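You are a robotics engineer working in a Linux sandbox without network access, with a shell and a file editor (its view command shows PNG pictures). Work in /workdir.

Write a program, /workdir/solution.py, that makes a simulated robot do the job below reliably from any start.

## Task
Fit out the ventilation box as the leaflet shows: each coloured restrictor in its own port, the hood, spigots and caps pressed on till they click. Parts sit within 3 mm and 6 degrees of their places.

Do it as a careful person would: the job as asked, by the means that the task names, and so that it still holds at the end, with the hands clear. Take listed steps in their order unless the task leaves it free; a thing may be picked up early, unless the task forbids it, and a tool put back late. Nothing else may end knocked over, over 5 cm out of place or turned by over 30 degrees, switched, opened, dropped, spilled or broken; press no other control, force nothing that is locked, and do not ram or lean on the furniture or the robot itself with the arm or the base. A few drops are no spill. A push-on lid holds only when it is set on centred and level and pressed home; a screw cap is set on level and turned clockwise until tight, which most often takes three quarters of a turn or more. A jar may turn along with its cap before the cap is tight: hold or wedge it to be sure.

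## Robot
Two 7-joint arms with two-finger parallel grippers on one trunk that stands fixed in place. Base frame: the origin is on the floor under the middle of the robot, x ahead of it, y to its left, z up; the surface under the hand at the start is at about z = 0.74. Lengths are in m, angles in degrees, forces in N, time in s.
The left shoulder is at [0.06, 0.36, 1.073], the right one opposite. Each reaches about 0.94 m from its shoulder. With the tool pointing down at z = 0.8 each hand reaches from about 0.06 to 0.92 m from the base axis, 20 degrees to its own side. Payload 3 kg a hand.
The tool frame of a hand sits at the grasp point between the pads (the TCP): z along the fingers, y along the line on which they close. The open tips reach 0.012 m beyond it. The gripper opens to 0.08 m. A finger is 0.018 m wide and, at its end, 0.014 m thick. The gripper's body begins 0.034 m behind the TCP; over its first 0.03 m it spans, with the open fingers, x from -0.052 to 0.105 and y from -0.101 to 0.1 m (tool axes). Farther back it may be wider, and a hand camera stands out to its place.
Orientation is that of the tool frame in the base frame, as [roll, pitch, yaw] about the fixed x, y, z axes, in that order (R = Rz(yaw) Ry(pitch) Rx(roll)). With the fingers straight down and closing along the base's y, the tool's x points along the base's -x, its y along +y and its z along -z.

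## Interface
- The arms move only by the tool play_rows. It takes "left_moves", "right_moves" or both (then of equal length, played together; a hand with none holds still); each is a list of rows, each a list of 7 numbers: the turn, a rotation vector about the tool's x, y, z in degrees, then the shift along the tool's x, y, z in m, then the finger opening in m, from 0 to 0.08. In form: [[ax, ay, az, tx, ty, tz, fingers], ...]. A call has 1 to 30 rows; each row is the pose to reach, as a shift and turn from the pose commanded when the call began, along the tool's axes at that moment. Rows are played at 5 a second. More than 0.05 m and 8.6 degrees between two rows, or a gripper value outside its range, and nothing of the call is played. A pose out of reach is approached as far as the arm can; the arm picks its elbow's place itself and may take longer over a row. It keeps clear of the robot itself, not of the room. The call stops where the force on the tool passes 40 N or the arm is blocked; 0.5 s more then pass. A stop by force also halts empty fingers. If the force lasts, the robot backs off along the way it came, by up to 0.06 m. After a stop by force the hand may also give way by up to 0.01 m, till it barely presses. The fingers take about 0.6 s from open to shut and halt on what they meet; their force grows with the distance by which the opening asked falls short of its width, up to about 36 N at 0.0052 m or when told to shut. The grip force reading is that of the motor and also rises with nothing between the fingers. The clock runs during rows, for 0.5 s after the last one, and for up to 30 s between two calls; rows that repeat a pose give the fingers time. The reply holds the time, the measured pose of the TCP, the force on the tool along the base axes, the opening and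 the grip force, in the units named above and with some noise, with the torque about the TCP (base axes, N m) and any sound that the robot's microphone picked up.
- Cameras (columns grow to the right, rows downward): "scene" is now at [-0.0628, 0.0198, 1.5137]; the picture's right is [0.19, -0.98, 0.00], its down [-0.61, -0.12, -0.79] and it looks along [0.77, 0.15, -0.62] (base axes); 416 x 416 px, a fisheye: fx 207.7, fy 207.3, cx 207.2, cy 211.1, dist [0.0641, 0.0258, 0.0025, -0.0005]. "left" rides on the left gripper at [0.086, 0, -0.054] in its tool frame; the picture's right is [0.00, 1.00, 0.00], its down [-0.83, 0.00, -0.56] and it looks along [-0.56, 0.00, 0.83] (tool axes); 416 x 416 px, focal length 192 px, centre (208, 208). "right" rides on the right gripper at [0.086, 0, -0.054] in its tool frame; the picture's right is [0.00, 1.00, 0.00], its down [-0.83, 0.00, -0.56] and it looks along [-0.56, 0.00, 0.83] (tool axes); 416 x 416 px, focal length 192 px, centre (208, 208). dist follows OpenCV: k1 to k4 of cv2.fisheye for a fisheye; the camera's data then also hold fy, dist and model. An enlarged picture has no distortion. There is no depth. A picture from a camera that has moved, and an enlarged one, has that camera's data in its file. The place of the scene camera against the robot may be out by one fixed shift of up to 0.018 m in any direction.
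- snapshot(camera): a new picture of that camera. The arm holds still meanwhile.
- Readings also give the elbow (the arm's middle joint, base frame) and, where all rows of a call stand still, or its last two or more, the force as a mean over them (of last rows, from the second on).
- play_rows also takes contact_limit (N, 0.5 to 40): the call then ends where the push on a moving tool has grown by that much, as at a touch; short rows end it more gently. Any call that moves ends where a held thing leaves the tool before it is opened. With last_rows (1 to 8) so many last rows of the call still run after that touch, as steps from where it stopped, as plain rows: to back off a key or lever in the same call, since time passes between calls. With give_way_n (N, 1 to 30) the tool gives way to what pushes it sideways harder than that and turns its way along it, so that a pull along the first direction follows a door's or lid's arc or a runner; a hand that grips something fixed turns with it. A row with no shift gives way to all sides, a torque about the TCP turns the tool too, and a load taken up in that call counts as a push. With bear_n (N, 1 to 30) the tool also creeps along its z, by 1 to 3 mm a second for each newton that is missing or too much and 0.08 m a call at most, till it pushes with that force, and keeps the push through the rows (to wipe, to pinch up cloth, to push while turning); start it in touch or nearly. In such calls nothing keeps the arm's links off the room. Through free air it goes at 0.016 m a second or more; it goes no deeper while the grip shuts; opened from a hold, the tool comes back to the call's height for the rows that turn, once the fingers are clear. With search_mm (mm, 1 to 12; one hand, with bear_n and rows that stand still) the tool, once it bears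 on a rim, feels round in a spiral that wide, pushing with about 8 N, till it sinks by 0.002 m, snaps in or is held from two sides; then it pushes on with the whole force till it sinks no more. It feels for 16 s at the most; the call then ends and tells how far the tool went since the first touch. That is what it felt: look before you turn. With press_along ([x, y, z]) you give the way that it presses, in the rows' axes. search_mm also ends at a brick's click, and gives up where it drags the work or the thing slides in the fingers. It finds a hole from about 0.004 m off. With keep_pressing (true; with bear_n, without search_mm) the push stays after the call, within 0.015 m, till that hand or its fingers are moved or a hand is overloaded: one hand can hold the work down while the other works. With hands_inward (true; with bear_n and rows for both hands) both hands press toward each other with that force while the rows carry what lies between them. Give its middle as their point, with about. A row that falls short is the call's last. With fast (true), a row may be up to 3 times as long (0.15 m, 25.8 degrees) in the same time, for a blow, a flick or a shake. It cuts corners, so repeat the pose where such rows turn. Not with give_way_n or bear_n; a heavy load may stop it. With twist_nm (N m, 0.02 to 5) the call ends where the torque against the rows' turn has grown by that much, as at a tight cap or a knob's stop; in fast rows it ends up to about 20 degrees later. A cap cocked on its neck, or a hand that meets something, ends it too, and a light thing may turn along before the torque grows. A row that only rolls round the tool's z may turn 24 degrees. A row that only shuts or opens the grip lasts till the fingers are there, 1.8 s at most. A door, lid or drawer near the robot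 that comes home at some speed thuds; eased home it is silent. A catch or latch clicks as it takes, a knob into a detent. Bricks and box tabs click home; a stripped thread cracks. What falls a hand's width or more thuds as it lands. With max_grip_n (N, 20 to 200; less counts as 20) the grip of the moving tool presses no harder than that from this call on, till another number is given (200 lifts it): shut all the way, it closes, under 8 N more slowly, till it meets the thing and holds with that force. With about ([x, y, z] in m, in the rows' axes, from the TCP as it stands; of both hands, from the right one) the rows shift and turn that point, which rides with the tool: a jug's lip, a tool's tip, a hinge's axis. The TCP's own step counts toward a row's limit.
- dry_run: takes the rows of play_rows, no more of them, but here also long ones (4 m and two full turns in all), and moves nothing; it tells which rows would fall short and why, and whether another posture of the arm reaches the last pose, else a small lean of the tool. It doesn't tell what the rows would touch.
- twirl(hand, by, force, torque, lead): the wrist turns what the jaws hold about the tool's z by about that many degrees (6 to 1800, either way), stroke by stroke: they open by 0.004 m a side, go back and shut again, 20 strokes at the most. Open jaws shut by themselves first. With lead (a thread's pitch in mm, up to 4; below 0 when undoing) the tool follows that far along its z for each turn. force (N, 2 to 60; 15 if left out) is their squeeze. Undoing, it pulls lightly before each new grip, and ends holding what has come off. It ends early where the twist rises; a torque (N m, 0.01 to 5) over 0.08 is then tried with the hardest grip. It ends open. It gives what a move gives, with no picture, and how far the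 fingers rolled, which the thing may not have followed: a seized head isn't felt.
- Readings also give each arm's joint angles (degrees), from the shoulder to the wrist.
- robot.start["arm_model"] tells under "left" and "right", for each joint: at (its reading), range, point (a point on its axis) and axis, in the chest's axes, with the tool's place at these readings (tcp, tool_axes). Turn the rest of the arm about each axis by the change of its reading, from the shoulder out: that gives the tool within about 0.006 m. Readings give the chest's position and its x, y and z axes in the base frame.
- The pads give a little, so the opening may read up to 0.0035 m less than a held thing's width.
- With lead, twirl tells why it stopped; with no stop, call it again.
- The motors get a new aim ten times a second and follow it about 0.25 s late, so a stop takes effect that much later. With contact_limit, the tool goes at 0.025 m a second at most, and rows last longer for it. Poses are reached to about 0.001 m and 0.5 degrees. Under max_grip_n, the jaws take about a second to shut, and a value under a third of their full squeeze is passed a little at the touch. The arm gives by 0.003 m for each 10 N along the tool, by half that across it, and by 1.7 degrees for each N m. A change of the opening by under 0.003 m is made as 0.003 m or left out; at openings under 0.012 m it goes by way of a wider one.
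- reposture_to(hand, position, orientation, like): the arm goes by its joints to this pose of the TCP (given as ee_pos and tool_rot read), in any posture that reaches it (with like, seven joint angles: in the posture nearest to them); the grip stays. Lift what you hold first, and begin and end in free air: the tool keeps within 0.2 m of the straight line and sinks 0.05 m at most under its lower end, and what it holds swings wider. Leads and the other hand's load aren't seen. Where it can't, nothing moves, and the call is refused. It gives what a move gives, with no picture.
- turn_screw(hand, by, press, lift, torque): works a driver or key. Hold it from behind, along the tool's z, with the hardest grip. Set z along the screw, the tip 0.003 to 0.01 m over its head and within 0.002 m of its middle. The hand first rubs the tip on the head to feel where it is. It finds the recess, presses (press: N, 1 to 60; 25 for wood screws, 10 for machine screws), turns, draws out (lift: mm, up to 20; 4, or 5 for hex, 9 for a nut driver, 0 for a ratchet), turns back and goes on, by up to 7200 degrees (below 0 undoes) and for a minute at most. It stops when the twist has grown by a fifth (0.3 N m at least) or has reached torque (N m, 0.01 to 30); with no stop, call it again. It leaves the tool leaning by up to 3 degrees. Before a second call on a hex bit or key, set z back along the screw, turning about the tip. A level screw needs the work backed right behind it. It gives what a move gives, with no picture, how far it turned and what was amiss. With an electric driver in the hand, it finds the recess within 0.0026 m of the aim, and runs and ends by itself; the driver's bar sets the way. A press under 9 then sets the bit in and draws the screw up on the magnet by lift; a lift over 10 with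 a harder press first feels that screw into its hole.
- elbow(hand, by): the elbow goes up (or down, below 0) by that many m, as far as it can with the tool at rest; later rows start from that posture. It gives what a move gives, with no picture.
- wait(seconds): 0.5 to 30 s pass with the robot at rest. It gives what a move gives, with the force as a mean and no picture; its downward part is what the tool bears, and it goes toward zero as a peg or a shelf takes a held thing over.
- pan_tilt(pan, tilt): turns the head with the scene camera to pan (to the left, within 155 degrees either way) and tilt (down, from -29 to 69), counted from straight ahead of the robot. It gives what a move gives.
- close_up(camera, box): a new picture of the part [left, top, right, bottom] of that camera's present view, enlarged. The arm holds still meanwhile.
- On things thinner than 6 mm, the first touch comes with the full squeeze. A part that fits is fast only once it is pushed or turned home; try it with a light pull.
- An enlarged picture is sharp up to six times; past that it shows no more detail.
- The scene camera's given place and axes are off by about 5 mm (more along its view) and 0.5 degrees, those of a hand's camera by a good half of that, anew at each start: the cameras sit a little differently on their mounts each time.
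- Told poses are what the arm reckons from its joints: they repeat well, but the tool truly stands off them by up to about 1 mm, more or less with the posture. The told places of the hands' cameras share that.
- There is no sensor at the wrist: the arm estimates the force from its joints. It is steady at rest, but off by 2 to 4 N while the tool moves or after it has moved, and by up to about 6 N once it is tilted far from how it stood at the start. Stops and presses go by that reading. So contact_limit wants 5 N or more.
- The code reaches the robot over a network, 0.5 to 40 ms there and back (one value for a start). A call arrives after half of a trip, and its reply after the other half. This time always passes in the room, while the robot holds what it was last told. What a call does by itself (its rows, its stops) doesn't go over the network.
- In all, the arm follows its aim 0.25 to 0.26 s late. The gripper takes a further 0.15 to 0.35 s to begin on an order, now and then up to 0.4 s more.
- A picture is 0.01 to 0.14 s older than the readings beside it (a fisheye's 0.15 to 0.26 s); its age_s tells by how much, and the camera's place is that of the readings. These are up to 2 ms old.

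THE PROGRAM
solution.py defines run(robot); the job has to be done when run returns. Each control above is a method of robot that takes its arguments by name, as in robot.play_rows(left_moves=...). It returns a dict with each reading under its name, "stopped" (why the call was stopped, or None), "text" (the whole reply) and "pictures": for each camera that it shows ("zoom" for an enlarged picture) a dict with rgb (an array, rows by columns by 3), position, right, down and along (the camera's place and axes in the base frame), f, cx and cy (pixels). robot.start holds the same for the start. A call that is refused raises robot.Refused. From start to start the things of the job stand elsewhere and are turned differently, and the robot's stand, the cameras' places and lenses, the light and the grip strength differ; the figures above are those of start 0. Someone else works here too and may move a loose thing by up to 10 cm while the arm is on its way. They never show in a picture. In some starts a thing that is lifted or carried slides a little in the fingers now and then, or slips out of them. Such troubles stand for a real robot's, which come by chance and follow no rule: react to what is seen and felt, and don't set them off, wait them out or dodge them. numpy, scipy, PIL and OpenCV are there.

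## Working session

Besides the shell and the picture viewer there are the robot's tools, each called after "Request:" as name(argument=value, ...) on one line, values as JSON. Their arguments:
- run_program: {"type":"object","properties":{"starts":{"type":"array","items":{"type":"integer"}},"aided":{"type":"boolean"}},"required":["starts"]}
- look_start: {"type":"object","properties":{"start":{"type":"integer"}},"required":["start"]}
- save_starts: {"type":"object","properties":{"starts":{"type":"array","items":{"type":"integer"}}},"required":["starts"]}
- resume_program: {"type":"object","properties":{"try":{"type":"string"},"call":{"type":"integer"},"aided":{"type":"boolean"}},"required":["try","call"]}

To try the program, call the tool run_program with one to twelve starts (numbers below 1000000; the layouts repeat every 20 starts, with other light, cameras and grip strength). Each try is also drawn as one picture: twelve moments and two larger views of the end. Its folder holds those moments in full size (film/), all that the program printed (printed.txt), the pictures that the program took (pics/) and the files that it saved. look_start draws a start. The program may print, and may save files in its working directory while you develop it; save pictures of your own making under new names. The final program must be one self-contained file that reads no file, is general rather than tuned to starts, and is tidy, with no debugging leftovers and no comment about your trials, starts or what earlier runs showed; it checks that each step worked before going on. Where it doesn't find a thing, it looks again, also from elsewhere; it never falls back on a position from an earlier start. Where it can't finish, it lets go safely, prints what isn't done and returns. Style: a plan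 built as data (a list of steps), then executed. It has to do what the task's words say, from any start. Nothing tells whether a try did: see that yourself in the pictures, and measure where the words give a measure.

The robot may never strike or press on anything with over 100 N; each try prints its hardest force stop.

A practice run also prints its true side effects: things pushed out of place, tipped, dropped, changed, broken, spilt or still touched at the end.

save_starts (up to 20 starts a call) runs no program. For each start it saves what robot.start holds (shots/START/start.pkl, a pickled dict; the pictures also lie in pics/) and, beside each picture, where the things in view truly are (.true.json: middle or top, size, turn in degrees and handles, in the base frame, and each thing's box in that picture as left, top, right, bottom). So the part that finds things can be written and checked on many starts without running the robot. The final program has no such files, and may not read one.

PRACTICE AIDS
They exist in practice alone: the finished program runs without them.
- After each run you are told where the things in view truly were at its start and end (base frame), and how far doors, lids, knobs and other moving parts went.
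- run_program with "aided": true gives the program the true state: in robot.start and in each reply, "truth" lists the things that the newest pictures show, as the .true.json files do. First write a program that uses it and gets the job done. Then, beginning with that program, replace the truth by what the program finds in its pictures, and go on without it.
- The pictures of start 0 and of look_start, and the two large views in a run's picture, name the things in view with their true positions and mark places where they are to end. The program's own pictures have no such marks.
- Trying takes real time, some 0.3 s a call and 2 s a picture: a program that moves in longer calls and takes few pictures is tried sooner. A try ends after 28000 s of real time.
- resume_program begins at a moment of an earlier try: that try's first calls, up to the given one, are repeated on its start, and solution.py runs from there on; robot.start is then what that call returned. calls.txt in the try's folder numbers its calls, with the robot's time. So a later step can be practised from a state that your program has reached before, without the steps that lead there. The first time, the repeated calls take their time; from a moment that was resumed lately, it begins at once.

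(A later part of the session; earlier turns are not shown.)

View /tmp/a.png

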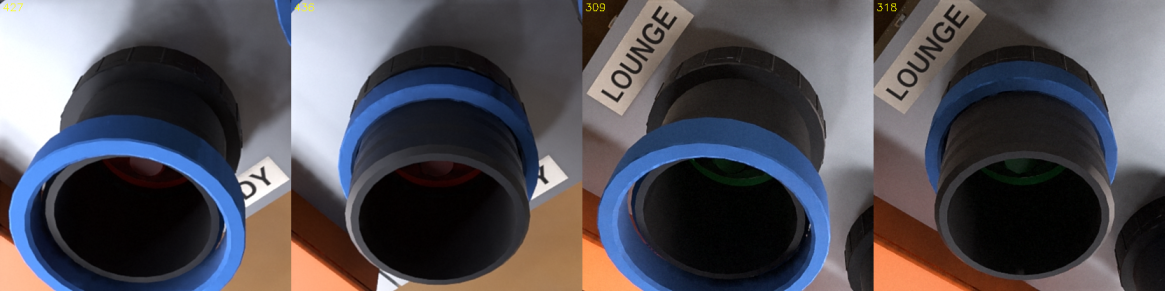

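```bash
cd /workdir && ls && wc -l src/*.py && cat build.sh && cat src/a_geometry.py src/b_things.py
```

```text
build.sh
dev
log.txt
pics
runs
shots
solution.py
src
start0
  154 src/a_geometry.py
  126 src/b_things.py
  280 src/c_vision.py
  244 src/d_finding.py
  140 src/e_hands.py
   94 src/f_planning.py
  431 src/g_job.py
  107 src/z_debug.py
 1576 total
#!/bin/bash
cd /workdir; if [ "$1" = final ]; then cat src/[a-y]_*.py > solution.py; else cat src/[a-z]_*.py > solution.py; fi; python -c "import solution" && wc -l solution.py
"""Fit out the ventilation box as its leaflet shows.

The job is the list STEPS. For each step a hand looks at the part, takes it, measures it in the
fingers and against the housing, sets it in and checks the result. Lengths are in m, angles in
degrees, and poses are 4 x 4 matrices.
"""
import itertools
from collections import namedtuple
from dataclasses import dataclass
from functools import lru_cache, partial

import cv2
import numpy as np
from numpy.linalg import inv, norm
from scipy.optimize import least_squares, linprog
from scipy.spatial import ConvexHull
from scipy.spatial.transform import Rotation


# ---------------------------------------------------------------- geometry

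def shift(x=0.0, y=0.0, z=0.0):
    pose = np.eye(4)
    pose[:3, 3] = x, y, z
    return pose


def nudge(step):
    """The pose made of a shift (first three numbers) and a rotation vector in radians."""
    pose = shift(*step[:3])
    pose[:3, :3] = cv2.Rodrigues(np.array(step[3:], float))[0]
    return pose


def turn(x=0.0, y=0.0, z=0.0):
    return nudge([0, 0, 0, *np.radians([x, y, z])])


def step_of(pose):
    """The inverse of nudge."""
    return np.r_[pose[:3, 3], Rotation.from_matrix(pose[:3, :3]).as_rotvec()]


def place(pose, points):
    return np.asarray(points) @ pose[:3, :3].T + pose[:3, 3]


def at_height(pose, z):
    return shift(z=z - pose[2, 3]) @ pose


def heading(vector):
    return np.degrees(np.arctan2(vector[1], vector[0]))


def slant(pose):
    """The angle between the z axis of a pose and the vertical."""
    return np.degrees(np.arccos(min(1.0, abs(pose[2, 2]))))


def wrap(angle, period=360):
    return (angle + period / 2) % period - period / 2


def unit(vectors):
    return vectors / np.maximum(norm(vectors, axis=-1, keepdims=True), 1e-12)


def circle(radius, z=0.0, sides=32):
    angles = np.arange(sides) * 2 * np.pi / sides
    return np.c_[radius * np.cos(angles), radius * np.sin(angles), np.full(sides, z)]


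def rectangle(xs, ys, z=0.0):
    return np.array([[xs[0], ys[0], z], [xs[1], ys[0], z], [xs[1], ys[1], z], [xs[0], ys[1], z]])


def spread_out(points, count):
    """As many of the points as count, chosen far apart."""
    chosen, apart = [], np.full(len(points), np.inf)
    for _ in range(min(count, len(points))):
        chosen.append(points[apart.argmax()])
        apart = np.minimum(apart, norm(points - chosen[-1], axis=1))
    return np.array(chosen)


def lattice(xs, ys, z, cell):
    x, y = np.meshgrid(np.arange(*xs, cell), np.arange(*ys, cell), indexing="ij")
    return np.dstack([x, y, np.full(x.shape, z)])


class Solid:
    """A convex solid."""

    def __init__(self, *corners):
        self.corners = np.vstack(corners)
        hull = ConvexHull(self.corners)
        planes = hull.equations[np.unique(hull.equations.round(5), axis=0, return_index=True)[1]]
        self.normals, self.offsets = planes[:, :3], planes[:, 3]
        self.triangles = self.corners[hull.simplices]
        self.middle = (self.corners.min(0) + self.corners.max(0)) / 2
        self.radius = norm(self.corners - self.middle, axis=1).max()

    def distance(self, points):
        """A lower bound of the distance of points from the solid, negative inside."""
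        return (points @ self.normals.T + self.offsets).max(-1)

    def skin(self, spacing):
        """Points all over the surface."""
        points = []
        for a, b, c in self.triangles:
            count = int(norm([b - a, c - b, a - c], axis=1).max() / spacing) + 1
            u, v = np.array(np.triu_indices(count + 1))[..., None] / count
            points.append(a + v * (b - a) + u * (c - b))
        points = np.vstack(points)
        return points[np.unique(np.rint(points / spacing), axis=0, return_index=True)[1]]

    def hides(self, eye, points, margin=0.0):
        """Which of the points lie behind the solid, grown by margin, as seen from eye."""
        near = self.normals @ eye + self.offsets - margin
        slope = (eye - points) @ self.normals.T
        cut = near / np.where(abs(slope) < 1e-12, 1e-12, slope)
        enter = np.where(slope > -1e-12, cut, 0).max(-1).clip(0)
        leave = np.where(slope > -1e-12, 1, cut).min(-1)
        return enter < np.minimum(leave, 1 - 0.002 / norm(eye - points, axis=-1))


def block(xs, ys, zs):
    return Solid(rectangle(xs, ys, zs[0]), rectangle(xs, ys, zs[1]))


def lathe(*profile, sides=32):
    """The solid of revolution through the (radius, height) pairs."""
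    return Solid(*(circle(radius, z, sides) for radius, z in profile))


def ring(inner, outer, bottom, top, sides=32):
    rims = np.array([circle(r, z, sides) for r in (inner, outer) for z in (bottom, top)])
    return [Solid(rims[:, i - 1], rims[:, i]) for i in range(sides)]


Body = namedtuple("Body", "solids pose")


def level(points, bodies):
    """The height of the highest of the upright, flat-topped bodies under or over each point."""
    heights = np.zeros(len(points))
    for body in bodies:
        local = place(inv(body.pose), points) * (1, 1, 0)
        for solid in body.solids:
            top = solid.corners[:, 2].max()
            over = solid.distance(local + (0, 0, top - 0.002)) < 0
            heights[over] = np.maximum(heights[over], body.pose[2, 3] + top)
    return heights


# ---------------------------------------------------------------- the things of the job

TABLE, BOARD, DECK = 0.740, 0.749, 0.829        # heights of the table, the board, the housing's top
COLLAR, BORE = 0.009, 0.021                     # height and inner radius of a port's collar

# The housing's frame lies in its top face, with x pointing away from the filter slot.
SLOT = -0.107
PORTS = {"lounge": (-0.035, 0.044), "spare 1": (0.050, 0.044), "bed 1": (0.135, 0.044),
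         "study": (-0.035, -0.044), "bed 2": (0.050, -0.044), "spare 2": (0.135, -0.044)}
CASE = block((-0.145, 0.175), (-0.095, 0.095), (BOARD - DECK, 0))
INLET = block((-0.175, -0.145), (-0.062, 0.062), (BOARD - DECK, -0.008))
RIM = ring(BORE, 0.024, 0, COLLAR, sides=16)
RIM_HULL = lathe((0.024, 0), (0.024, COLLAR), sides=16)
DISCS = [circle(0.018, 0.0002) + (x, y, 0) for x, y in PORTS.values()]
LABELS = [rectangle((x - 0.02275, x + 0.02275), np.sign(y) * 0.084 + np.array([-0.0067, 0.0067]))
          for x, y in PORTS.values()]
TOP = rectangle((-0.145, 0.175), (-0.095, 0.095))

# The board's frame lies in the middle of its top, with x pointing away from the robot.
BOARD_HALF = np.array([0.265, 0.428])
PLATE = block(*np.outer(BOARD_HALF, (-1, 1)), (TABLE - BOARD, 0))
BENCH = block((-0.31, 0.30), (-0.54, 0.54), (-0.04, TABLE - BOARD))
STAND = block((-0.018, 0.018), (-0.055, 0.055), (0, 0.020))     # the pegs between which the filter waits
LEAFLET = Solid(rectangle((0.064, 0.220), (-0.428, 0.008)), rectangle((0.207, 0.220), (-0.428, 0.008), 0.272))


@dataclass(eq=False)
class Kind:
    """A kind of part and how it is handled. Its frame lies in the middle of its underside."""
    name: str
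    colour: str
    count: int
    solids: list
    grip: float                 # height of the TCP over the underside
    width: float                # opening read while it is held
    span: float                 # opening with which the fingers come and go
    seat: float = 0.0           # height of the underside over the housing's top when it is in place
    mouth: float = COLLAR       # that height where it first meets its place
    drop: float = 0.0           # how far it falls into place by itself once it is let go
    aside: float = 0.0          # distance of the TCP from the axis
    bore: float = 0.0           # radius within which one can look through it
    keyed: bool = False         # it has to lie along or across the housing
    snaps: bool = False

    def __post_init__(self):
        self.hull = Solid(*(solid.corners for solid in self.solids))
        self.bulk = [self.hull] if len(self.solids) > 2 else self.solids
        self.size = np.ptp(self.hull.corners, axis=0)
        self.round = abs(self.size[0] - self.size[1]) < 0.001
        self.barred = self.round and self.keyed     # only a bar across its hole shows how it is turned
        self.travel = self.mouth - self.seat - self.drop     # how far the hand brings it into its place
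        skin = np.vstack([solid.skin(0.003) for solid in self.solids])
        self.skin = skin[norm(skin[:, :2], axis=1) >= self.bore]


def bar(width, length, height, chamfer):
    outer, inner = (np.outer((width / 2 - c, length / 2 - c), (-1, 1)) for c in (0, chamfer))
    return [Solid(rectangle(*inner, 0), rectangle(*outer, chamfer / 2), rectangle(*outer, height - chamfer),
                  rectangle(*inner, height))]


def restrictor(colour, count, hole):
    solids = ring(hole, 0.01986, 0, 0.0048) + [block((-hole, hole), (-0.0024, 0.0024), (0, 0.0055)),
                                               lathe((0.006, 0.0045), (0.006, 0.021), (0.005, 0.022), sides=16)]
    return Kind(colour + " restrictor", colour, count, solids, grip=0.0235, width=0.0108, span=0.028,
                drop=0.002, keyed=True)


FILTER = Kind("filter", "white", 1, bar(0.012, 0.140, 0.072, 0.0012), grip=0.070, width=0.0115, span=0.030,
              seat=-0.056, mouth=0.0, drop=0.003, keyed=True)
HOOD = Kind("hood", "orange", 1, bar(0.0258, 0.1556, 0.0212, 0.0005), grip=0.018, width=0.0256, span=0.044,
            mouth=0.016, keyed=True, snaps=True)
GREEN = restrictor("green", 1, 0.0159)
YELLOW = restrictor("yellow", 2, 0.0122)
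RED = restrictor("red", 1, 0.0088)
SPIGOT = Kind("spigot", "black", 4,
              [lathe((0.0288, 0), (0.0288, 0.0131)),
               lathe((0.0239, 0.0125), (0.0243, 0.0306), (0.0243, 0.0386), (0.0239, 0.0484), (0.0225, 0.050))],
              grip=0.041, width=0.0475, span=0.064, bore=0.021, snaps=True)
SEAL = Kind("seal", "blue", 4, ring(0.0251, 0.02933, 0.0005, 0.011), grip=0.018, width=0.005, span=0.018,
            seat=0.0125, mouth=0.050, drop=0.0335, aside=0.026)
CAP = Kind("cap", "white", 2, [lathe((0.0290, 0), (0.0291, 0.0136), (0.0269, 0.016))], grip=0.018, width=0.0565,
           span=0.070, snaps=True)
KINDS = [FILTER, HOOD, GREEN, YELLOW, RED, SPIGOT, SEAL, CAP]

Step = namedtuple("Step", "kind place")
PLACES = {"slot": (SLOT, 0.0), **PORTS}
ROOMS = {"lounge": GREEN, "bed 1": YELLOW, "bed 2": YELLOW, "study": RED}
STEPS = [Step(FILTER, "slot"),
         Step(HOOD, "slot"),
         *(Step(kind, room) for room, kind in ROOMS.items()),
         *(Step(SPIGOT, room) for room in ROOMS),
         *(Step(SEAL, room) for room in ROOMS),
         Step(CAP, "spare 1"),
         Step(CAP, "spare 2")]


def seat_of(step):
    """Where the part of a step belongs, in the housing's frame."""
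    return shift(*PLACES[step.place], step.kind.seat)


@lru_cache(maxsize=None)
def gripper(opening):
    """The solids of a gripper in its tool frame: two fingers, then its body, camera and wrist."""
    fingers = []
    for side in (1, -1):
        inner = side * opening / 2
        fingers.append(Solid(rectangle((-0.009, 0.009), (inner, inner + side * 0.014), 0.012),
                             rectangle((-0.012, 0.012), (inner, inner + side * 0.028), -0.034)))
    return fingers + [
        Solid(rectangle((-0.021, 0.021), (-0.101, 0.101), -0.034),
              rectangle((-0.029, 0.029), (-0.104, 0.104), -0.062),
              rectangle((-0.029, 0.029), (-0.100, 0.100), -0.110)),
        block((-0.053, -0.025), (-0.019, 0.019), (-0.086, -0.046)),
        block((0.076, 0.114), (-0.015, 0.015), (-0.100, -0.049)),
        block((-0.035, 0.035), (-0.092, 0.092), (-0.160, -0.110)),
        lathe((0.057, -0.110), (0.057, -0.270), sides=12)]


@lru_cache(maxsize=None)
def gripper_skin(opening):
    spacings = 0.003, 0.003, 0.008, 0.008, 0.008, 0.016, 0.016
    return np.vstack([solid.skin(spacing) for solid, spacing in zip(gripper(opening), spacings)])
```

```bash
cd /workdir && cat src/e_hands.py src/f_planning.py
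```

```text
# ---------------------------------------------------------------- the hands

DOWN = turn(y=180)          # the tool pointing down, with its camera on the robot's side
MOUNT = shift(0.086, 0, -0.054) @ turn(y=-34) @ turn(z=90)      # the camera in the tool frame
OPEN = 0.08
REACH, TWIST = 0.708, 150   # how far the wrist may be from the shoulder, and turned from its middle


class Trouble(Exception):
    """Something went wrong that another attempt may mend."""


class Hand:
    def __init__(self, robot, side):
        self.robot, self.side = robot, side
        self.sign = 1 if side == "left" else -1
        self.shoulder = np.array(robot.start["chest position"]) + robot.start["arm_model"][side]["point"][1]
        self.rest = shift(0.33, self.sign * 0.55, 1.06) @ DOWN
        self.camera = Camera()
        self.opening = OPEN
        self.held = self.grip = None        # the kind of part in the fingers, and the TCP's pose in its frame
        self.snapped = False                # whether a snap was heard since this was last cleared
        self.read(robot.start)

    def read(self, reply):
        self.pose = shift(*reply[self.side + "_ee_pos"])
        self.pose[:3, :3] = Rotation.from_euler("xyz", reply[self.side + "_tool_rot"], degrees=True).as_matrix()
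        self.force = np.array(reply[self.side + "_ft_force"])
        self.width = reply[self.side + "_grip_width"]
        self.stopped = reply["stopped"]
        self.snapped |= "snap" in str(reply.get("heard"))

    def bearing(self, pose):
        return heading(pose[:3, 3] - self.shoulder)

    def twist(self, pose):
        """How far the last joint is from the middle of its range."""
        return wrap(self.sign * (heading(-pose[:, 0]) - self.bearing(pose)) + 45)

    def stretch(self, pose):
        """How far the wrist is from the shoulder."""
        wrist = place(pose, (0, 0, -0.207)) - self.shoulder
        return np.hypot(norm(wrist[:2]) - 0.088, wrist[2])

    def reaches(self, pose):
        return 0.16 < self.stretch(pose) < REACH and abs(self.twist(pose)) < TWIST

    def drawn_in(self, pose):
        """The pose, brought nearer to the shoulder if it is out of reach."""
        while self.stretch(pose) > REACH:
            pose = shift(*0.005 * unit((self.shoulder - pose[:3, 3]) * (1, 1, 0))) @ pose
        return pose

    def load(self):
        """The held part as a body."""
        return Body(self.held.solids, self.pose @ inv(self.grip))

    def skin(self, opening):
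        """Points on the gripper and what it holds, in the tool frame."""
        points = gripper_skin(round(opening, 3))
        return points if self.held is None else np.vstack([points, place(inv(self.grip), self.held.skin[::4])])

    def line(self, start, goal, pace=0.04):
        """Poses along a straight line, turning the way round that the wrist allows."""
        spin = self.sign * (self.twist(goal) - self.twist(start)) + self.bearing(goal) - self.bearing(start)
        travel = goal[:3, 3] - start[:3, 3]
        tilt = step_of(inv(turn(z=spin) @ start) @ goal)[3:]
        count = int(max(norm(travel) / pace, (abs(spin) + np.degrees(norm(tilt))) / 8)) + 1
        return [shift(*start[:3, 3] + share * travel) @ turn(z=share * spin) @ shift(*-start[:3, 3]) @ start
                @ nudge([0, 0, 0, *share * tilt]) for share in np.arange(1, count + 1) / count]

    def play(self, poses, **options):
        steps = [step_of(inv(self.pose) @ pose) for pose in poses]
        rows = [[*np.degrees(step[3:]).tolist(), *step[:3].tolist(), self.opening] for step in steps]
        try:
            self.read(self.robot.play_rows(**{self.side + "_moves": rows}, **options))
        except self.robot.Refused as refusal:
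            raise Trouble(f"a move was refused ({refusal})") from refusal
        if self.held is not None and self.width < self.held.width - 0.003:
            kind, self.held = self.held, None
            raise Trouble(f"the {kind.name} slipped out of the fingers")

    def move(self, goal, pace=0.04):
        poses = self.line(self.pose, goal, pace) + [goal]
        for first in range(0, len(poses), 20):
            self.play(poses[first:first + 20])
            if self.stopped:
                raise Trouble(f"the {self.side} hand was stopped: {self.stopped}")
        miss = step_of(inv(goal) @ self.pose)
        if norm(miss[:3]) > 0.008 or np.degrees(norm(miss[3:])) > 4:
            raise Trouble(f"the {self.side} hand fell short")

    def settle(self, goal, tolerance=0.0004):
        """Go to a pose nearby and correct what is left of the error."""
        self.move(goal, 0.015)
        for _ in range(4):
            miss = step_of(inv(self.pose) @ goal)
            if norm((goal - self.pose)[:2, 3]) < tolerance and np.degrees(norm(miss[3:])) < 0.5:
                return
            self.play([self.pose @ nudge(0.7 * miss)])

    def feel(self, goal, limit=6):
        """Go slowly down to a pose until something is touched. Returns how far above it the hand is."""
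        pace = max(0.0025, norm((goal - self.pose)[:3, 3]) / 10)
        self.play(self.line(self.pose, goal, pace), contact_limit=limit)
        return (self.pose - goal)[2, 3]

    def set_fingers(self, opening):
        self.opening = opening
        self.play([self.pose] * 2)

    def press(self, most=36):
        """Push down in small steps, easing off any side load, until a snap is heard. Returns whether it was."""
        rest, pushed = self.force, np.zeros(3)
        inward = unit((self.shoulder - self.pose[:3, 3]) * (1, 1, 0))
        while not self.snapped and self.force[2] < most - 2 and pushed[2] > -0.03:
            depth = np.clip((most - self.force[2]) * 0.0005, 0.001, 0.005)
            step = 0.00012 * (self.force - rest) * (1, 1, 0) + depth * (0.16 * inward - (0, 0, 1))
            self.play([shift(*share * step) @ self.pose for share in (0.5, 1, 1)])
            pushed += step
            if self.stopped:
                return self.snapped
        self.play([shift(*-share * pushed) @ self.pose for share in (0.5, 0.9)])
        return self.snapped

    def view_of(self, picture):
        return View(picture, self.camera, Body(gripper(round(self.width, 3))[:3], self.pose))

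    def look(self, points=None):
        """A picture of the hand's camera, enlarged to the points if there are any."""
        if points is None:
            return self.view_of(self.robot.snapshot(camera=self.side)["pictures"][self.side])
        local = place(inv(self.pose @ MOUNT @ self.camera.error), points)
        pixels = 208 + 192 * local[:, :2] / local[:, 2:].clip(0.01)
        side = int(np.clip(1.1 * np.ptp(pixels, axis=0).max() + 30, 80, 416))
        left, top = np.clip((pixels.min(0) + pixels.max(0) - side) / 2, 0, 416 - side).astype(int).tolist()
        reply = self.robot.close_up(camera=self.side, box=[left, top, left + side, top + side])
        return self.view_of(reply["pictures"]["zoom"])


# ---------------------------------------------------------------- choosing grips and ways

TRANSIT, HIGH = 0.94, 1.06      # heights of the TCP on its way: over the housing, and over the leaflet too
Choice = namedtuple("Choice", "cost hand part grip goal")


def grips_of(kind):
    """Poses of the TCP in a part's frame in which the part can be held, each with its cost, the plainest first."""
    angles, offsets = (range(0, 360, 10), [0]) if kind.round else ((90, 270), (0, -0.025, 0.025, -0.05, 0.05))
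    grips = [(abs(lean) / 12 + abs(offset) / 0.03,
              turn(z=angle) @ shift(offset, kind.aside, kind.grip + abs(lean) * 0.0001) @ turn(y=lean) @ DOWN)
             for angle in angles for offset in offsets for lean in (0, -14, 14, -26, 26)]
    return sorted(grips, key=lambda grip: grip[0])


def alike(kind, pose):
    """The poses in which a part fills the same place."""
    return [pose @ turn(z=angle) for angle in range(0, 360, 180 if kind.keyed else 10)]


class Planner:
    """Weighs poses of the hands in a scene that stands still."""

    def __init__(self, scene):
        self.scene = scene
        self.known = {}

    def cost(self, hand, pose, opening, but=None):
        """How awkward a pose is; infinite if it is out of reach or the gripper would touch something."""
        if not (hand.reaches(pose) and hand.reaches(at_height(pose, TRANSIT))):
            return np.inf
        key = (pose.round(5) + 0.0).tobytes(), opening
            gaps = self.scene.gaps(place(pose, gripper_skin(opening)), but)
            self.known[key] = np.exp(-gaps / 0.004).sum() if gaps.min() > 0.001 else np.inf
        across = max(0, -hand.sign * hand.bearing(pose))
        return (self.known[key] + 0.2 * (hand.twist(pose) / TWIST) ** 4 + 0.3 * (hand.stretch(pose) / REACH) ** 20
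                + (across / 60) ** 8)

    def placing(self, hand, kind, grip, target, but=None, start=None):
        """The cost and the pose of the part with which the hand best sets it at the target."""
        def cost(pose):
            turning = 0 if start is None else abs(hand.twist(pose @ grip) - hand.twist(start))
            return self.cost(hand, pose @ grip, kind.span, but) + turning / 2000
        return min(((cost(pose), pose) for pose in alike(kind, target)), key=lambda pair: pair[0])

    def taking(self, hand, part, target, bound=np.inf):
        """The best way for a hand to take a part and set it at the target, if there is a target."""
        best = Choice(bound, hand, part, None, None)
        for cost, grip in grips_of(part.kind):
            if cost >= best.cost:
                break
            pose = part.pose @ grip
            cost += self.cost(hand, pose, part.kind.span, part) + abs(hand.twist(pose) - hand.twist(hand.pose)) / 2000
            cost += sum(np.allclose(pose, failed, atol=0.45) and norm((pose - failed)[:3, 3]) < 0.03
                        for failed in self.scene.failed)
            if cost < best.cost:
                more, goal = (0, None) if target is None else self.placing(hand, part.kind, grip, target, part)
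                if cost + more < best.cost:
                    best = Choice(cost + more, hand, part, grip, goal)
        return best

    def overhead(self, hand, point, like):
        """A pose that puts the hand's camera right over a point, turned about like another pose."""
        def cost(pose):
            return self.cost(hand, pose, hand.opening) + abs(hand.twist(pose) - hand.twist(like)) / 300
        stands = [shift(*point[:2], z) @ turn(z=yaw) @ DOWN @ shift(x=-MOUNT[0, 3])
                  for z in (TRANSIT, HIGH) for yaw in range(0, 360, 15)]
        return min(stands, key=cost) if min(map(cost, stands)) < np.inf else like

    def free_spots(self, hands, kind, near, but=None):
        """Poses on the board with room for a part that all the hands reach, the nearest first."""
        spots = place(self.scene.board, lattice((-0.215, 0.22), (-0.38, 0.39), 0, 0.02)).reshape(-1, 3)
        spots = [shift(*spot) for spot in spots[norm(spots - near, axis=1).argsort()]]
        room = circle(kind.size[1] / 2 + 0.03, 0.004, 16)
        room = np.vstack([room, room * (0.5, 0.5, 1), room + (0, 0, 0.05)])
        for spot in spots:
            if all(0.25 < hand.stretch(at_height(spot, TRANSIT) @ DOWN) < REACH - 0.03 for hand in hands):
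                if self.scene.gaps(place(spot, room), but).min() > 0.003:
                    yield spot

    def way(self, hand, goal):
        """The corners of a way to the goal that keeps clear of everything."""
        if norm((goal - hand.pose)[:2, 3]) < 0.015 and abs(hand.twist(goal) - hand.twist(hand.pose)) < 12:
            return [goal]
        skin = hand.skin(hand.opening)[::3]
        start, end = (at_height(pose, max(TRANSIT, pose[2, 3])) for pose in (hand.pose, goal))
        start, end = hand.drawn_in(start), hand.drawn_in(end)
        corners = [hand.pose, start, end, goal]
        if any(self.scene.gaps(place(pose, skin)).min() < 0.012 for pose in hand.line(start, end)):
            corners[2:2] = [hand.drawn_in(at_height(pose, HIGH)) for pose in (start, end)]
        return [pose for last, pose in zip(corners, corners[1:]) if not np.allclose(last, pose, atol=0.002)] or [goal]
```

```bash
cd /workdir && cat src/g_job.py
```

```text
# ---------------------------------------------------------------- the job

ATTEMPTS = 8
# Offsets along the tool's x and y at which a part is tried in its place; each row follows a new look.
PROBES = [[(0, 0)],
          [(0, 0), (0.0015, 0), (-0.0015, 0)],
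          [(0, 0.0015), (0, -0.0015), (0.003, 0), (-0.003, 0)]]


class Job:
    def __init__(self, robot):
        self.hands = [Hand(robot, "left"), Hand(robot, "right")]
        self.scene = Scene()
        self.busy = self.hands[0]       # the hand that was last sent somewhere

    # ------------------------------------------------------------ getting about

    def go(self, hand, goal):
        self.busy = hand
        for other in self.hands:
            if other is not hand:
                self.park(other)
        for corner in Planner(self.scene).way(hand, goal):
            hand.move(corner)

    def park(self, hand):
        if norm((hand.pose - hand.rest)[:3, 3]) > 0.02:
            for corner in Planner(self.scene).way(hand, hand.rest):
                hand.move(corner)

    # ------------------------------------------------------------ looking round

    def survey(self):
        """Find the housing and the board, calibrate the cameras on the housing, and find the parts."""
        scene, views = self.scene, []
        for x, spread in ((0.42, 0.0), (0.64, 0.0), (0.53, 0.08), (0.72, 0.06)):
            for hand, y in zip(self.hands, (0.33, -0.22)):
                hand.move(shift(x, y + hand.sign * spread, 1.06) @ turn(y=10) @ DOWN)
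                views.append(hand.look())
                hand.camera.balance([view for view in views if view.camera is hand.camera])
            if len(views) >= 4:
                for view in views:
                    view.tints.clear()
                scene.housing = find_housing(views)
                scene.board = None if scene.housing is None else find_board(views, scene.housing)
                if scene.board is not None:
                    break
        else:
            raise Trouble("the housing and its board were not found")
        for hand in reversed(self.hands):
            views += self.calibrate(hand)
        board = find_board(views, scene.housing)
        scene.board = scene.board if board is None else board
        scene.discover(views)
        self.search(KINDS)

    def calibrate(self, hand):
        away = (self.scene.housing[:3, 3] - hand.shoulder) * (1, 1, 0)
        spot = at_height(shift(*hand.shoulder + unit(away) * min(norm(away), 0.75)), 1.0)
        views = []
        for angle in (85, 0, -85, -40, 40):
            self.go(hand, spot @ turn(z=heading(away) + hand.sign * angle) @ DOWN)
            views.append(hand.look())
            housing = calibrate(hand.camera, views, self.scene.housing) if len(views) >= 3 else None
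            if housing is not None:
                self.scene.housing = housing
                return views
        raise Trouble(f"the {hand.side} camera could not be calibrated")

    def vantages(self, near):
        """Poses of the hands from which to look over the board, those nearest to a point first."""
        spots = place(self.scene.board, lattice((-0.2, 0.2), (-0.42, 0.43), 0, 0.28)).reshape(-1, 3)
        for spot in [near, *sorted(spots, key=lambda spot: norm(spot - near))]:
            hand = min(self.hands, key=lambda hand: norm(spot - hand.shoulder))
            away = (spot - hand.shoulder) * (1, 1, 0)
            over = hand.shoulder + unit(away) * max(norm(away), 0.3)
            yield hand, hand.drawn_in(at_height(shift(*over), 1.04) @ turn(z=heading(away)) @ turn(y=10) @ DOWN)

    def search(self, kinds, near=None):
        """Look from one place after another until no part of these kinds is missing."""
        for hand, pose in self.vantages(self.scene.board[:3, 3] if near is None else near):
            if not any(map(self.scene.missing, kinds)):
                return
            hand.opening = OPEN
            self.go(hand, pose)
            self.scene.discover([hand.look()])

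    def find_housing_again(self, hand):
        """Look for the housing from high up, after it was not where it had been."""
        seated = [Body(step.kind.solids, seat_of(step)) for step in self.scene.done]
        views = []
        for angle in (0, 60, -60):
            spot = at_height(shift(*self.scene.housing[:3, 3]), HIGH)
            self.go(hand, hand.drawn_in(spot @ turn(z=hand.bearing(spot) + angle) @ DOWN))
            views.append(hand.look())
            housing = find_housing(views, seated)
            if housing is not None:
                self.scene.housing = housing
                return
        raise Trouble("the housing was not found")

    # ------------------------------------------------------------ taking parts

    def aim(self, step):
        """Where the part of a step is let go."""
        return self.scene.housing @ seat_of(step) @ shift(z=step.kind.drop)

    def choose(self, kind, target):
        planner, best = Planner(self.scene), Choice(np.inf, None, None, None, None)
        for hand in sorted(self.hands, key=lambda hand: hand is not self.busy):
            for part in self.scene.loose:
                if part.kind is kind:
                    choice = planner.taking(hand, part, target, best.cost - 0.05)
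                    best = best if choice.grip is None else choice
        return best

    def relay(self, kind, target):
        """The best way to bring a part to its place by way of the board: its cost, the first grip and the hands."""
        first = self.choose(kind, None)
        if first.grip is None:
            return np.inf, first, []
        second = min(self.hands, key=lambda hand: norm(target[:3, 3] - hand.shoulder))
        planner, hands = Planner(self.scene), [first.hand, second]
        spots = itertools.islice(planner.free_spots(hands, kind, target[:3, 3], first.part), 1)
        more = min((planner.taking(second, Part(kind, spot @ turn(z=yaw)), target).cost
                    for spot in spots for yaw in (0, 90)), default=np.inf)
        return first.cost + more + (10 if kind is FILTER else 0.3), first, hands

    def inspect(self, hand, part, grip):
        """Measure a part from where it is to be gripped, and from more sides if that leaves a doubt."""
        kind, over = part.kind, shift(z=0.10) @ part.pose @ grip
        stands = [over]
        if kind.barred:
            stands.insert(0, Planner(self.scene).overhead(hand, part.pose[:3, 3], over))
        first = len(stands)
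        for height, angle in itertools.product((TRANSIT, HIGH), (70, -70)):
            spot = at_height(shift(*part.pose[:3, 3]), max(height, over[2, 3]))
            stands.append(spot @ turn(z=heading(-over[:, 0]) + angle) @ DOWN)
        views, found = [], Fit(part.pose, 0.0, 0.0)
        for number, stand in enumerate(map(hand.drawn_in, stands), 1):
            if number > first and Planner(self.scene).cost(hand, stand, kind.span) > 1:
                continue
            self.go(hand, stand)
            views.append(hand.look(place(part.pose, kind.hull.corners)))
            if number >= first:
                found = self.scene.measure(kind, part.pose, views, part)
                plain = slant(found.pose) < 3 and abs(found.pose[2, 3] - BOARD) < 0.003
                if found.support < 0.15 or (found.support > 0.7 and (plain or number > first)):
                    break
        if found.support < 0.5 or found.length < 0.06:
            self.scene.loose.remove(part)
            self.scene.discover([hand.look()])
            raise Trouble(f"the {kind.name} is not where it was")
        part.pose = found.pose

    def take(self, choice, target):
        """Look at the chosen part from close by, then grip it and lift it."""
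        hand, part, kind = choice.hand, choice.part, choice.part.kind
        hand.opening = kind.span
        try:
            self.inspect(hand, part, choice.grip)
            choice = Planner(self.scene).taking(hand, part, target)
            if choice.grip is None:
                raise Trouble(f"the {kind.name} cannot be taken as planned")
            self.grasp(hand, part, choice.grip)
        except Trouble:
            self.scene.failed += [] if choice.grip is None else [part.pose @ choice.grip]
            raise
        self.scene.loose.remove(part)
        self.scene.handled.add(kind)
        hand.move(shift(z=0.03) @ hand.pose, 0.015)

    def grasp(self, hand, part, grip):
        kind = part.kind

        def above(height):
            return part.pose @ shift(z=height) @ grip

        clear = kind.size[2] - kind.grip + 0.020
        self.go(hand, above(clear))
        hand.settle(above(clear), 0.0008)
        if hand.feel(above(0)) > 0.003:
            hand.move(above(0.05))
            raise Trouble(f"the fingers met something on their way to the {kind.name}")
        hand.set_fingers(0.0)
        if abs(hand.width - kind.width) > 0.002:
            hand.set_fingers(kind.span)
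            hand.move(above(0.05))
            raise Trouble(f"the fingers did not close on the {kind.name}")
        hand.held, hand.grip = kind, inv(part.pose) @ hand.pose

    def put_down(self, hand, hands, near):
        """Stand the held part on a free spot of the board that the hands reach."""
        kind, planner = hand.held, Planner(self.scene)
        spots = list(itertools.islice(planner.free_spots(hands, kind, near), 80))
        if not spots:
            raise Trouble(f"there is no room to put the {kind.name} down")
        options = (planner.placing(hand, kind, hand.grip, spot @ turn(z=yaw), start=hand.pose)
                   for spot in spots for yaw in ((0, 90) if kind.keyed else (0,)))
        as_it_hangs = spots[0] @ turn(z=hand.bearing(spots[0])) @ shift(z=kind.grip) @ DOWN @ inv(hand.grip)
        goal = next((pose for cost, pose in options if cost < 1.5), as_it_hangs)
        self.go(hand, shift(z=0.05) @ goal @ hand.grip)
        hand.feel(shift(z=0.008) @ goal @ hand.grip)
        if not hand.stopped:
            hand.feel(shift(z=-0.004) @ goal @ hand.grip)
        self.let_go(hand)
        self.scene.loose.append(Part(kind, goal))

    def let_go(self, hand):
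        kind, hand.held = hand.held, None
        hand.set_fingers(kind.span)
        hand.move(shift(z=0.035) @ hand.pose, 0.015)

    def fetch(self, step):
        """Get a part for the step into a hand that can set it in; by way of the board if that is better."""
        target = self.aim(step)
        self.search([step.kind], self.busy.pose[:3, 3])
        choice = self.choose(step.kind, target)
        if choice.cost > 2:
            cost, first, hands = self.relay(step.kind, target)
            if cost < choice.cost:
                self.take(first, None)
                self.put_down(first.hand, hands, target[:3, 3])
                choice = self.choose(step.kind, target)
        if choice.grip is None:
            raise Trouble(f"no {step.kind.name} can be brought to its place")
        self.take(choice, target)
        return choice.hand

    # ------------------------------------------------------------ setting parts in

    def measure_grip(self, hand, view):
        """Measure how the held part sits in the fingers: as it was taken, or slid, or swung."""
        measure = partial(fit, partial(part_edges, hand.held), hand.load().pose, [view], about=hand.grip)
        best = measure(freedom=(0.001, 0.001, 0.0004, 0.4, 0.4, 0.7), slide=0.004)
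        if best.support < 0.85:
            slid = measure(freedom=(0.002, 0.001, 0.005, 1, 2, 0.7))
            best = slid if slid.support > best.support + 0.12 else best
        if best.support < 0.65:
            swung = max((measure(freedom=(0.003, 0.001, 0.004, 2, 20, 1),
                                 start=hand.pose @ turn(y=angle) @ inv(hand.grip)) for angle in range(-36, 37, 12)),
                        key=lambda found: found.support)
            best = swung if swung.support > best.support + 0.15 else best
        if best.support > 0.4:
            hand.grip = inv(best.pose) @ hand.pose

    def plan_placing(self, hand, step):
        cost, goal = Planner(self.scene).placing(hand, step.kind, hand.grip, self.aim(step), start=hand.pose)
        if cost == np.inf:
            raise Trouble(f"the {step.kind.name} cannot be set in as it is held")
        return inv(self.aim(step)) @ goal

    def look_past_load(self, hand):
        """A whole picture, in which the held part is measured and then counts as being in the way."""
        view = hand.look()
        self.measure_grip(hand, view)
        view.screens = [hand.load()]
        return view

    def line_up(self, hand, step):
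        """Hold the part over its place and measure both. Returns the TCP's pose for letting it go."""
        kind, scene = step.kind, self.scene
        for _ in range(3):
            self.go(hand, at_height(self.aim(step) @ self.plan_placing(hand, step) @ hand.grip, TRANSIT))
            if scene.track(self.look_past_load(hand), step.place) > 0.45:
                break
            self.find_housing_again(hand)
        else:
            raise Trouble("the housing could not be measured")
        spin, hover = self.plan_placing(hand, step), shift(z=kind.travel + 0.018)
        for _ in range(3):
            self.go(hand, hover @ self.aim(step) @ spin @ hand.grip)
            scene.track(self.look_past_load(hand), step.place, 0.001)
            self.measure_grip(hand, hand.look(place(hand.load().pose, kind.hull.corners)))
            goal = self.aim(step) @ spin @ hand.grip
            miss = step_of(inv(hover @ goal) @ hand.pose)
            if norm(miss[:3]) < 0.005 and np.degrees(norm(miss[3:])) < 5:
                break
        return goal

    def enters(self, hand, kind, goal):
        """Lower the held part, and press it home if it snaps and the grip allows. Returns whether it went in."""
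        hand.snapped = False
        hand.settle(shift(z=kind.travel + 0.003) @ goal)
        hand.feel(shift(z=-0.003 * kind.snaps) @ goal)
        if (hand.pose - goal)[2, 3] > min(0.005, kind.travel - 0.0005):
            return False
        return hand.press() if kind in (HOOD, SPIGOT) and norm(hand.grip[:2, 3]) < 0.012 else True

    def set_in(self, hand, step):
        """Bring the held part into its place and let it go; where it meets the rim, try a little aside."""
        kind = step.kind
        for probes in PROBES:
            goal = self.line_up(hand, step)
            for along, across in probes:
                aside = shift(*(goal @ (along, across, 0, 0))[:2])
                if self.enters(hand, kind, aside @ goal):
                    self.let_go(hand)
                    return
                hand.move(at_height(hand.pose, goal[2, 3] + kind.travel + 0.004), 0.015)
            hand.move(shift(z=kind.travel + 0.018) @ goal, 0.015)
        raise Trouble(f"the {kind.name} does not go into its place")

    def push_home(self, hand, step, force):
        """Push the part that lies at its place down with the fingertips."""
        kind, planner = step.kind, Planner(self.scene)
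        opening = 0.053 if kind is SEAL else 0.0
        top = self.scene.housing @ seat_of(step) @ shift(z=kind.size[2])
        poses = [top @ turn(z=angle) @ turn(y=lean) @ DOWN @ shift(z=-0.012)
                 for angle in range(0, 360, 10) for lean in (0, -14, 14)]
        pose = min(poses, key=lambda pose: planner.cost(hand, shift(z=0.003) @ pose, opening) + slant(pose) / 12
                   + abs(hand.twist(pose) - hand.twist(hand.pose)) / 500)
        clear = shift(z=kind.mouth - kind.seat + 0.004)
        hand.set_fingers(opening)
        self.go(hand, clear @ pose)
        hand.settle(clear @ pose, 0.0006)
        hand.feel(shift(z=-0.004 if kind.snaps else 0.001) @ pose, 7 if kind.snaps else 12)
        if kind.snaps:
            hand.press(force)
        hand.move(shift(z=0.02) @ clear @ pose, 0.015)
        hand.set_fingers(kind.span)

    def sits(self, hand, step):
        """Whether the part is seen to sit in its place."""
        kind, seat = step.kind, self.scene.housing @ seat_of(step)
        view = hand.look(place(seat, kind.hull.corners))
        found = fit(partial(part_edges, kind), seat, [view], (0.001, 0.001, 0.0004, 0.7, 0.7, 2),
                    self.scene.screens(), 0.003)
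        miss = step_of(inv(seat) @ found.pose)
        return found.support > 0.55 and norm(miss[:3]) < 0.003 and np.degrees(norm(miss[3:5])) < 4

    def bar_is_straight(self, hand, step):
        """Whether a restrictor in its port lies along the housing, as seen from right above."""
        seat = self.scene.housing @ seat_of(step)
        self.go(hand, Planner(self.scene).overhead(hand, seat[:3, 3], hand.pose))
        found = along_bar(step.kind, seat, hand.look(place(seat, step.kind.hull.corners)))
        return abs(wrap(heading((inv(seat) @ found)[:, 0]), 180)) < 4.5

    def is_home(self, hand, step):
        """Whether the part that was let go is in its place and has snapped if it should, after a push if need be."""
        kind = step.kind
        for force in (36, 44):
            if (hand.snapped or not kind.snaps) and self.sits(hand, step):
                return True
            self.push_home(hand, step, force)
            if hand.snapped:
                return True
        return not kind.snaps and self.sits(hand, step)

    # ------------------------------------------------------------ bringing the housing within reach

    def overreach(self, housing):
        """By how much the farthest place of the housing is beyond the hands' comfortable reach."""
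        return max(min(hand.stretch(at_height(housing @ shift(*spot), TRANSIT) @ DOWN) for hand in self.hands)
                   for spot in PLACES.values()) - REACH + 0.003

    def bring_nearer(self):
        """Slide the housing a little, by a pair of its collars, if a place on it is out of reach."""
        scene = self.scene
        if self.overreach(scene.housing) < 0:
            return
        walls = np.vstack([CASE.skin(0.01), INLET.skin(0.01)])
        others = [Body([LEAFLET], scene.board), *(Body([part.kind.hull], part.pose) for part in scene.loose)]

        def cost(slide):
            points = place(slide @ scene.housing, walls)
            gap = min(body.solids[0].distance(place(inv(body.pose), points)).min() for body in others)
            return 1000 * max(0, self.overreach(slide @ scene.housing) + 0.003) + np.exp(-gap / 0.003) + 50 * norm(slide[:2, 3])

        slide = min((shift(*spot) for spot in lattice((-0.04, 0.041), (-0.04, 0.041), 0, 0.004).reshape(-1, 3)
                     if norm(spot) < 0.043), key=cost)
        planner = Planner(scene)
        holds = [(hand, shift(x, 0, 0.014) @ turn(z=yaw) @ DOWN)
                 for hand in self.hands for x in (-0.035, 0.050, 0.135) for yaw in (0, 180)]
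        hand, hold = min(holds, key=lambda pair: 10 * abs(pair[1][0, 3])
                         + planner.cost(pair[0], shift(z=0.012) @ scene.housing @ pair[1], 0.074))
        hand.opening = 0.074
        self.go(hand, at_height(scene.housing @ hold, TRANSIT))
        if scene.track(hand.look(), "study") < 0.45:
            raise Trouble("the housing is not where it was")
        self.go(hand, shift(z=0.012) @ scene.housing @ hold)
        if hand.feel(scene.housing @ hold) > 0.003:
            raise Trouble("the fingers do not go into the ports")
        hand.set_fingers(0.0)
        before = hand.pose
        hand.move(slide @ hand.pose, 0.004)
        scene.housing = hand.pose @ inv(before) @ scene.housing
        hand.set_fingers(0.074)
        hand.move(at_height(hand.pose, TRANSIT), 0.02)
        if scene.track(hand.look(), "study") < 0.45:
            self.find_housing_again(hand)

    # ------------------------------------------------------------ the steps

    def attempt(self, name, action):
        """Try an action until it works, each time with empty hands. Returns whether it did."""
        for _ in range(ATTEMPTS):
            try:
                if self.busy.held:
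                    self.put_down(self.busy, [self.busy], self.busy.pose[:3, 3])
                action()
                return True
            except Trouble as trouble:
                print(f"{name}: {trouble}")
        return False

    def carry_out(self, step):
        hand = self.fetch(step)
        self.set_in(hand, step)
        if not self.is_home(hand, step) or (step.kind.barred and not self.bar_is_straight(hand, step)):
            self.scene.loose.append(Part(step.kind, self.scene.housing @ seat_of(step)))
            raise Trouble(f"the {step.kind.name} does not sit in its place")
        self.scene.done.append(step)

    def withdraw(self):
        for hand in sorted(self.hands, key=lambda hand: hand is not self.busy):
            self.park(hand)


def run(robot):
    job = Job(robot)
    plan = [("find the things", job.survey),
            ("bring the housing within reach", job.bring_nearer),
            *((f"{step.kind.name} at {step.place}", partial(job.carry_out, step)) for step in STEPS)]
    while plan and job.attempt(*plan[0]):
        del plan[0]
    if job.scene.board is not None:
        job.attempt("take the hands away", job.withdraw)
    print("Not done: " + ", ".join(name for name, _ in plan) if plan else "The ventilation box is fitted out.")
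```

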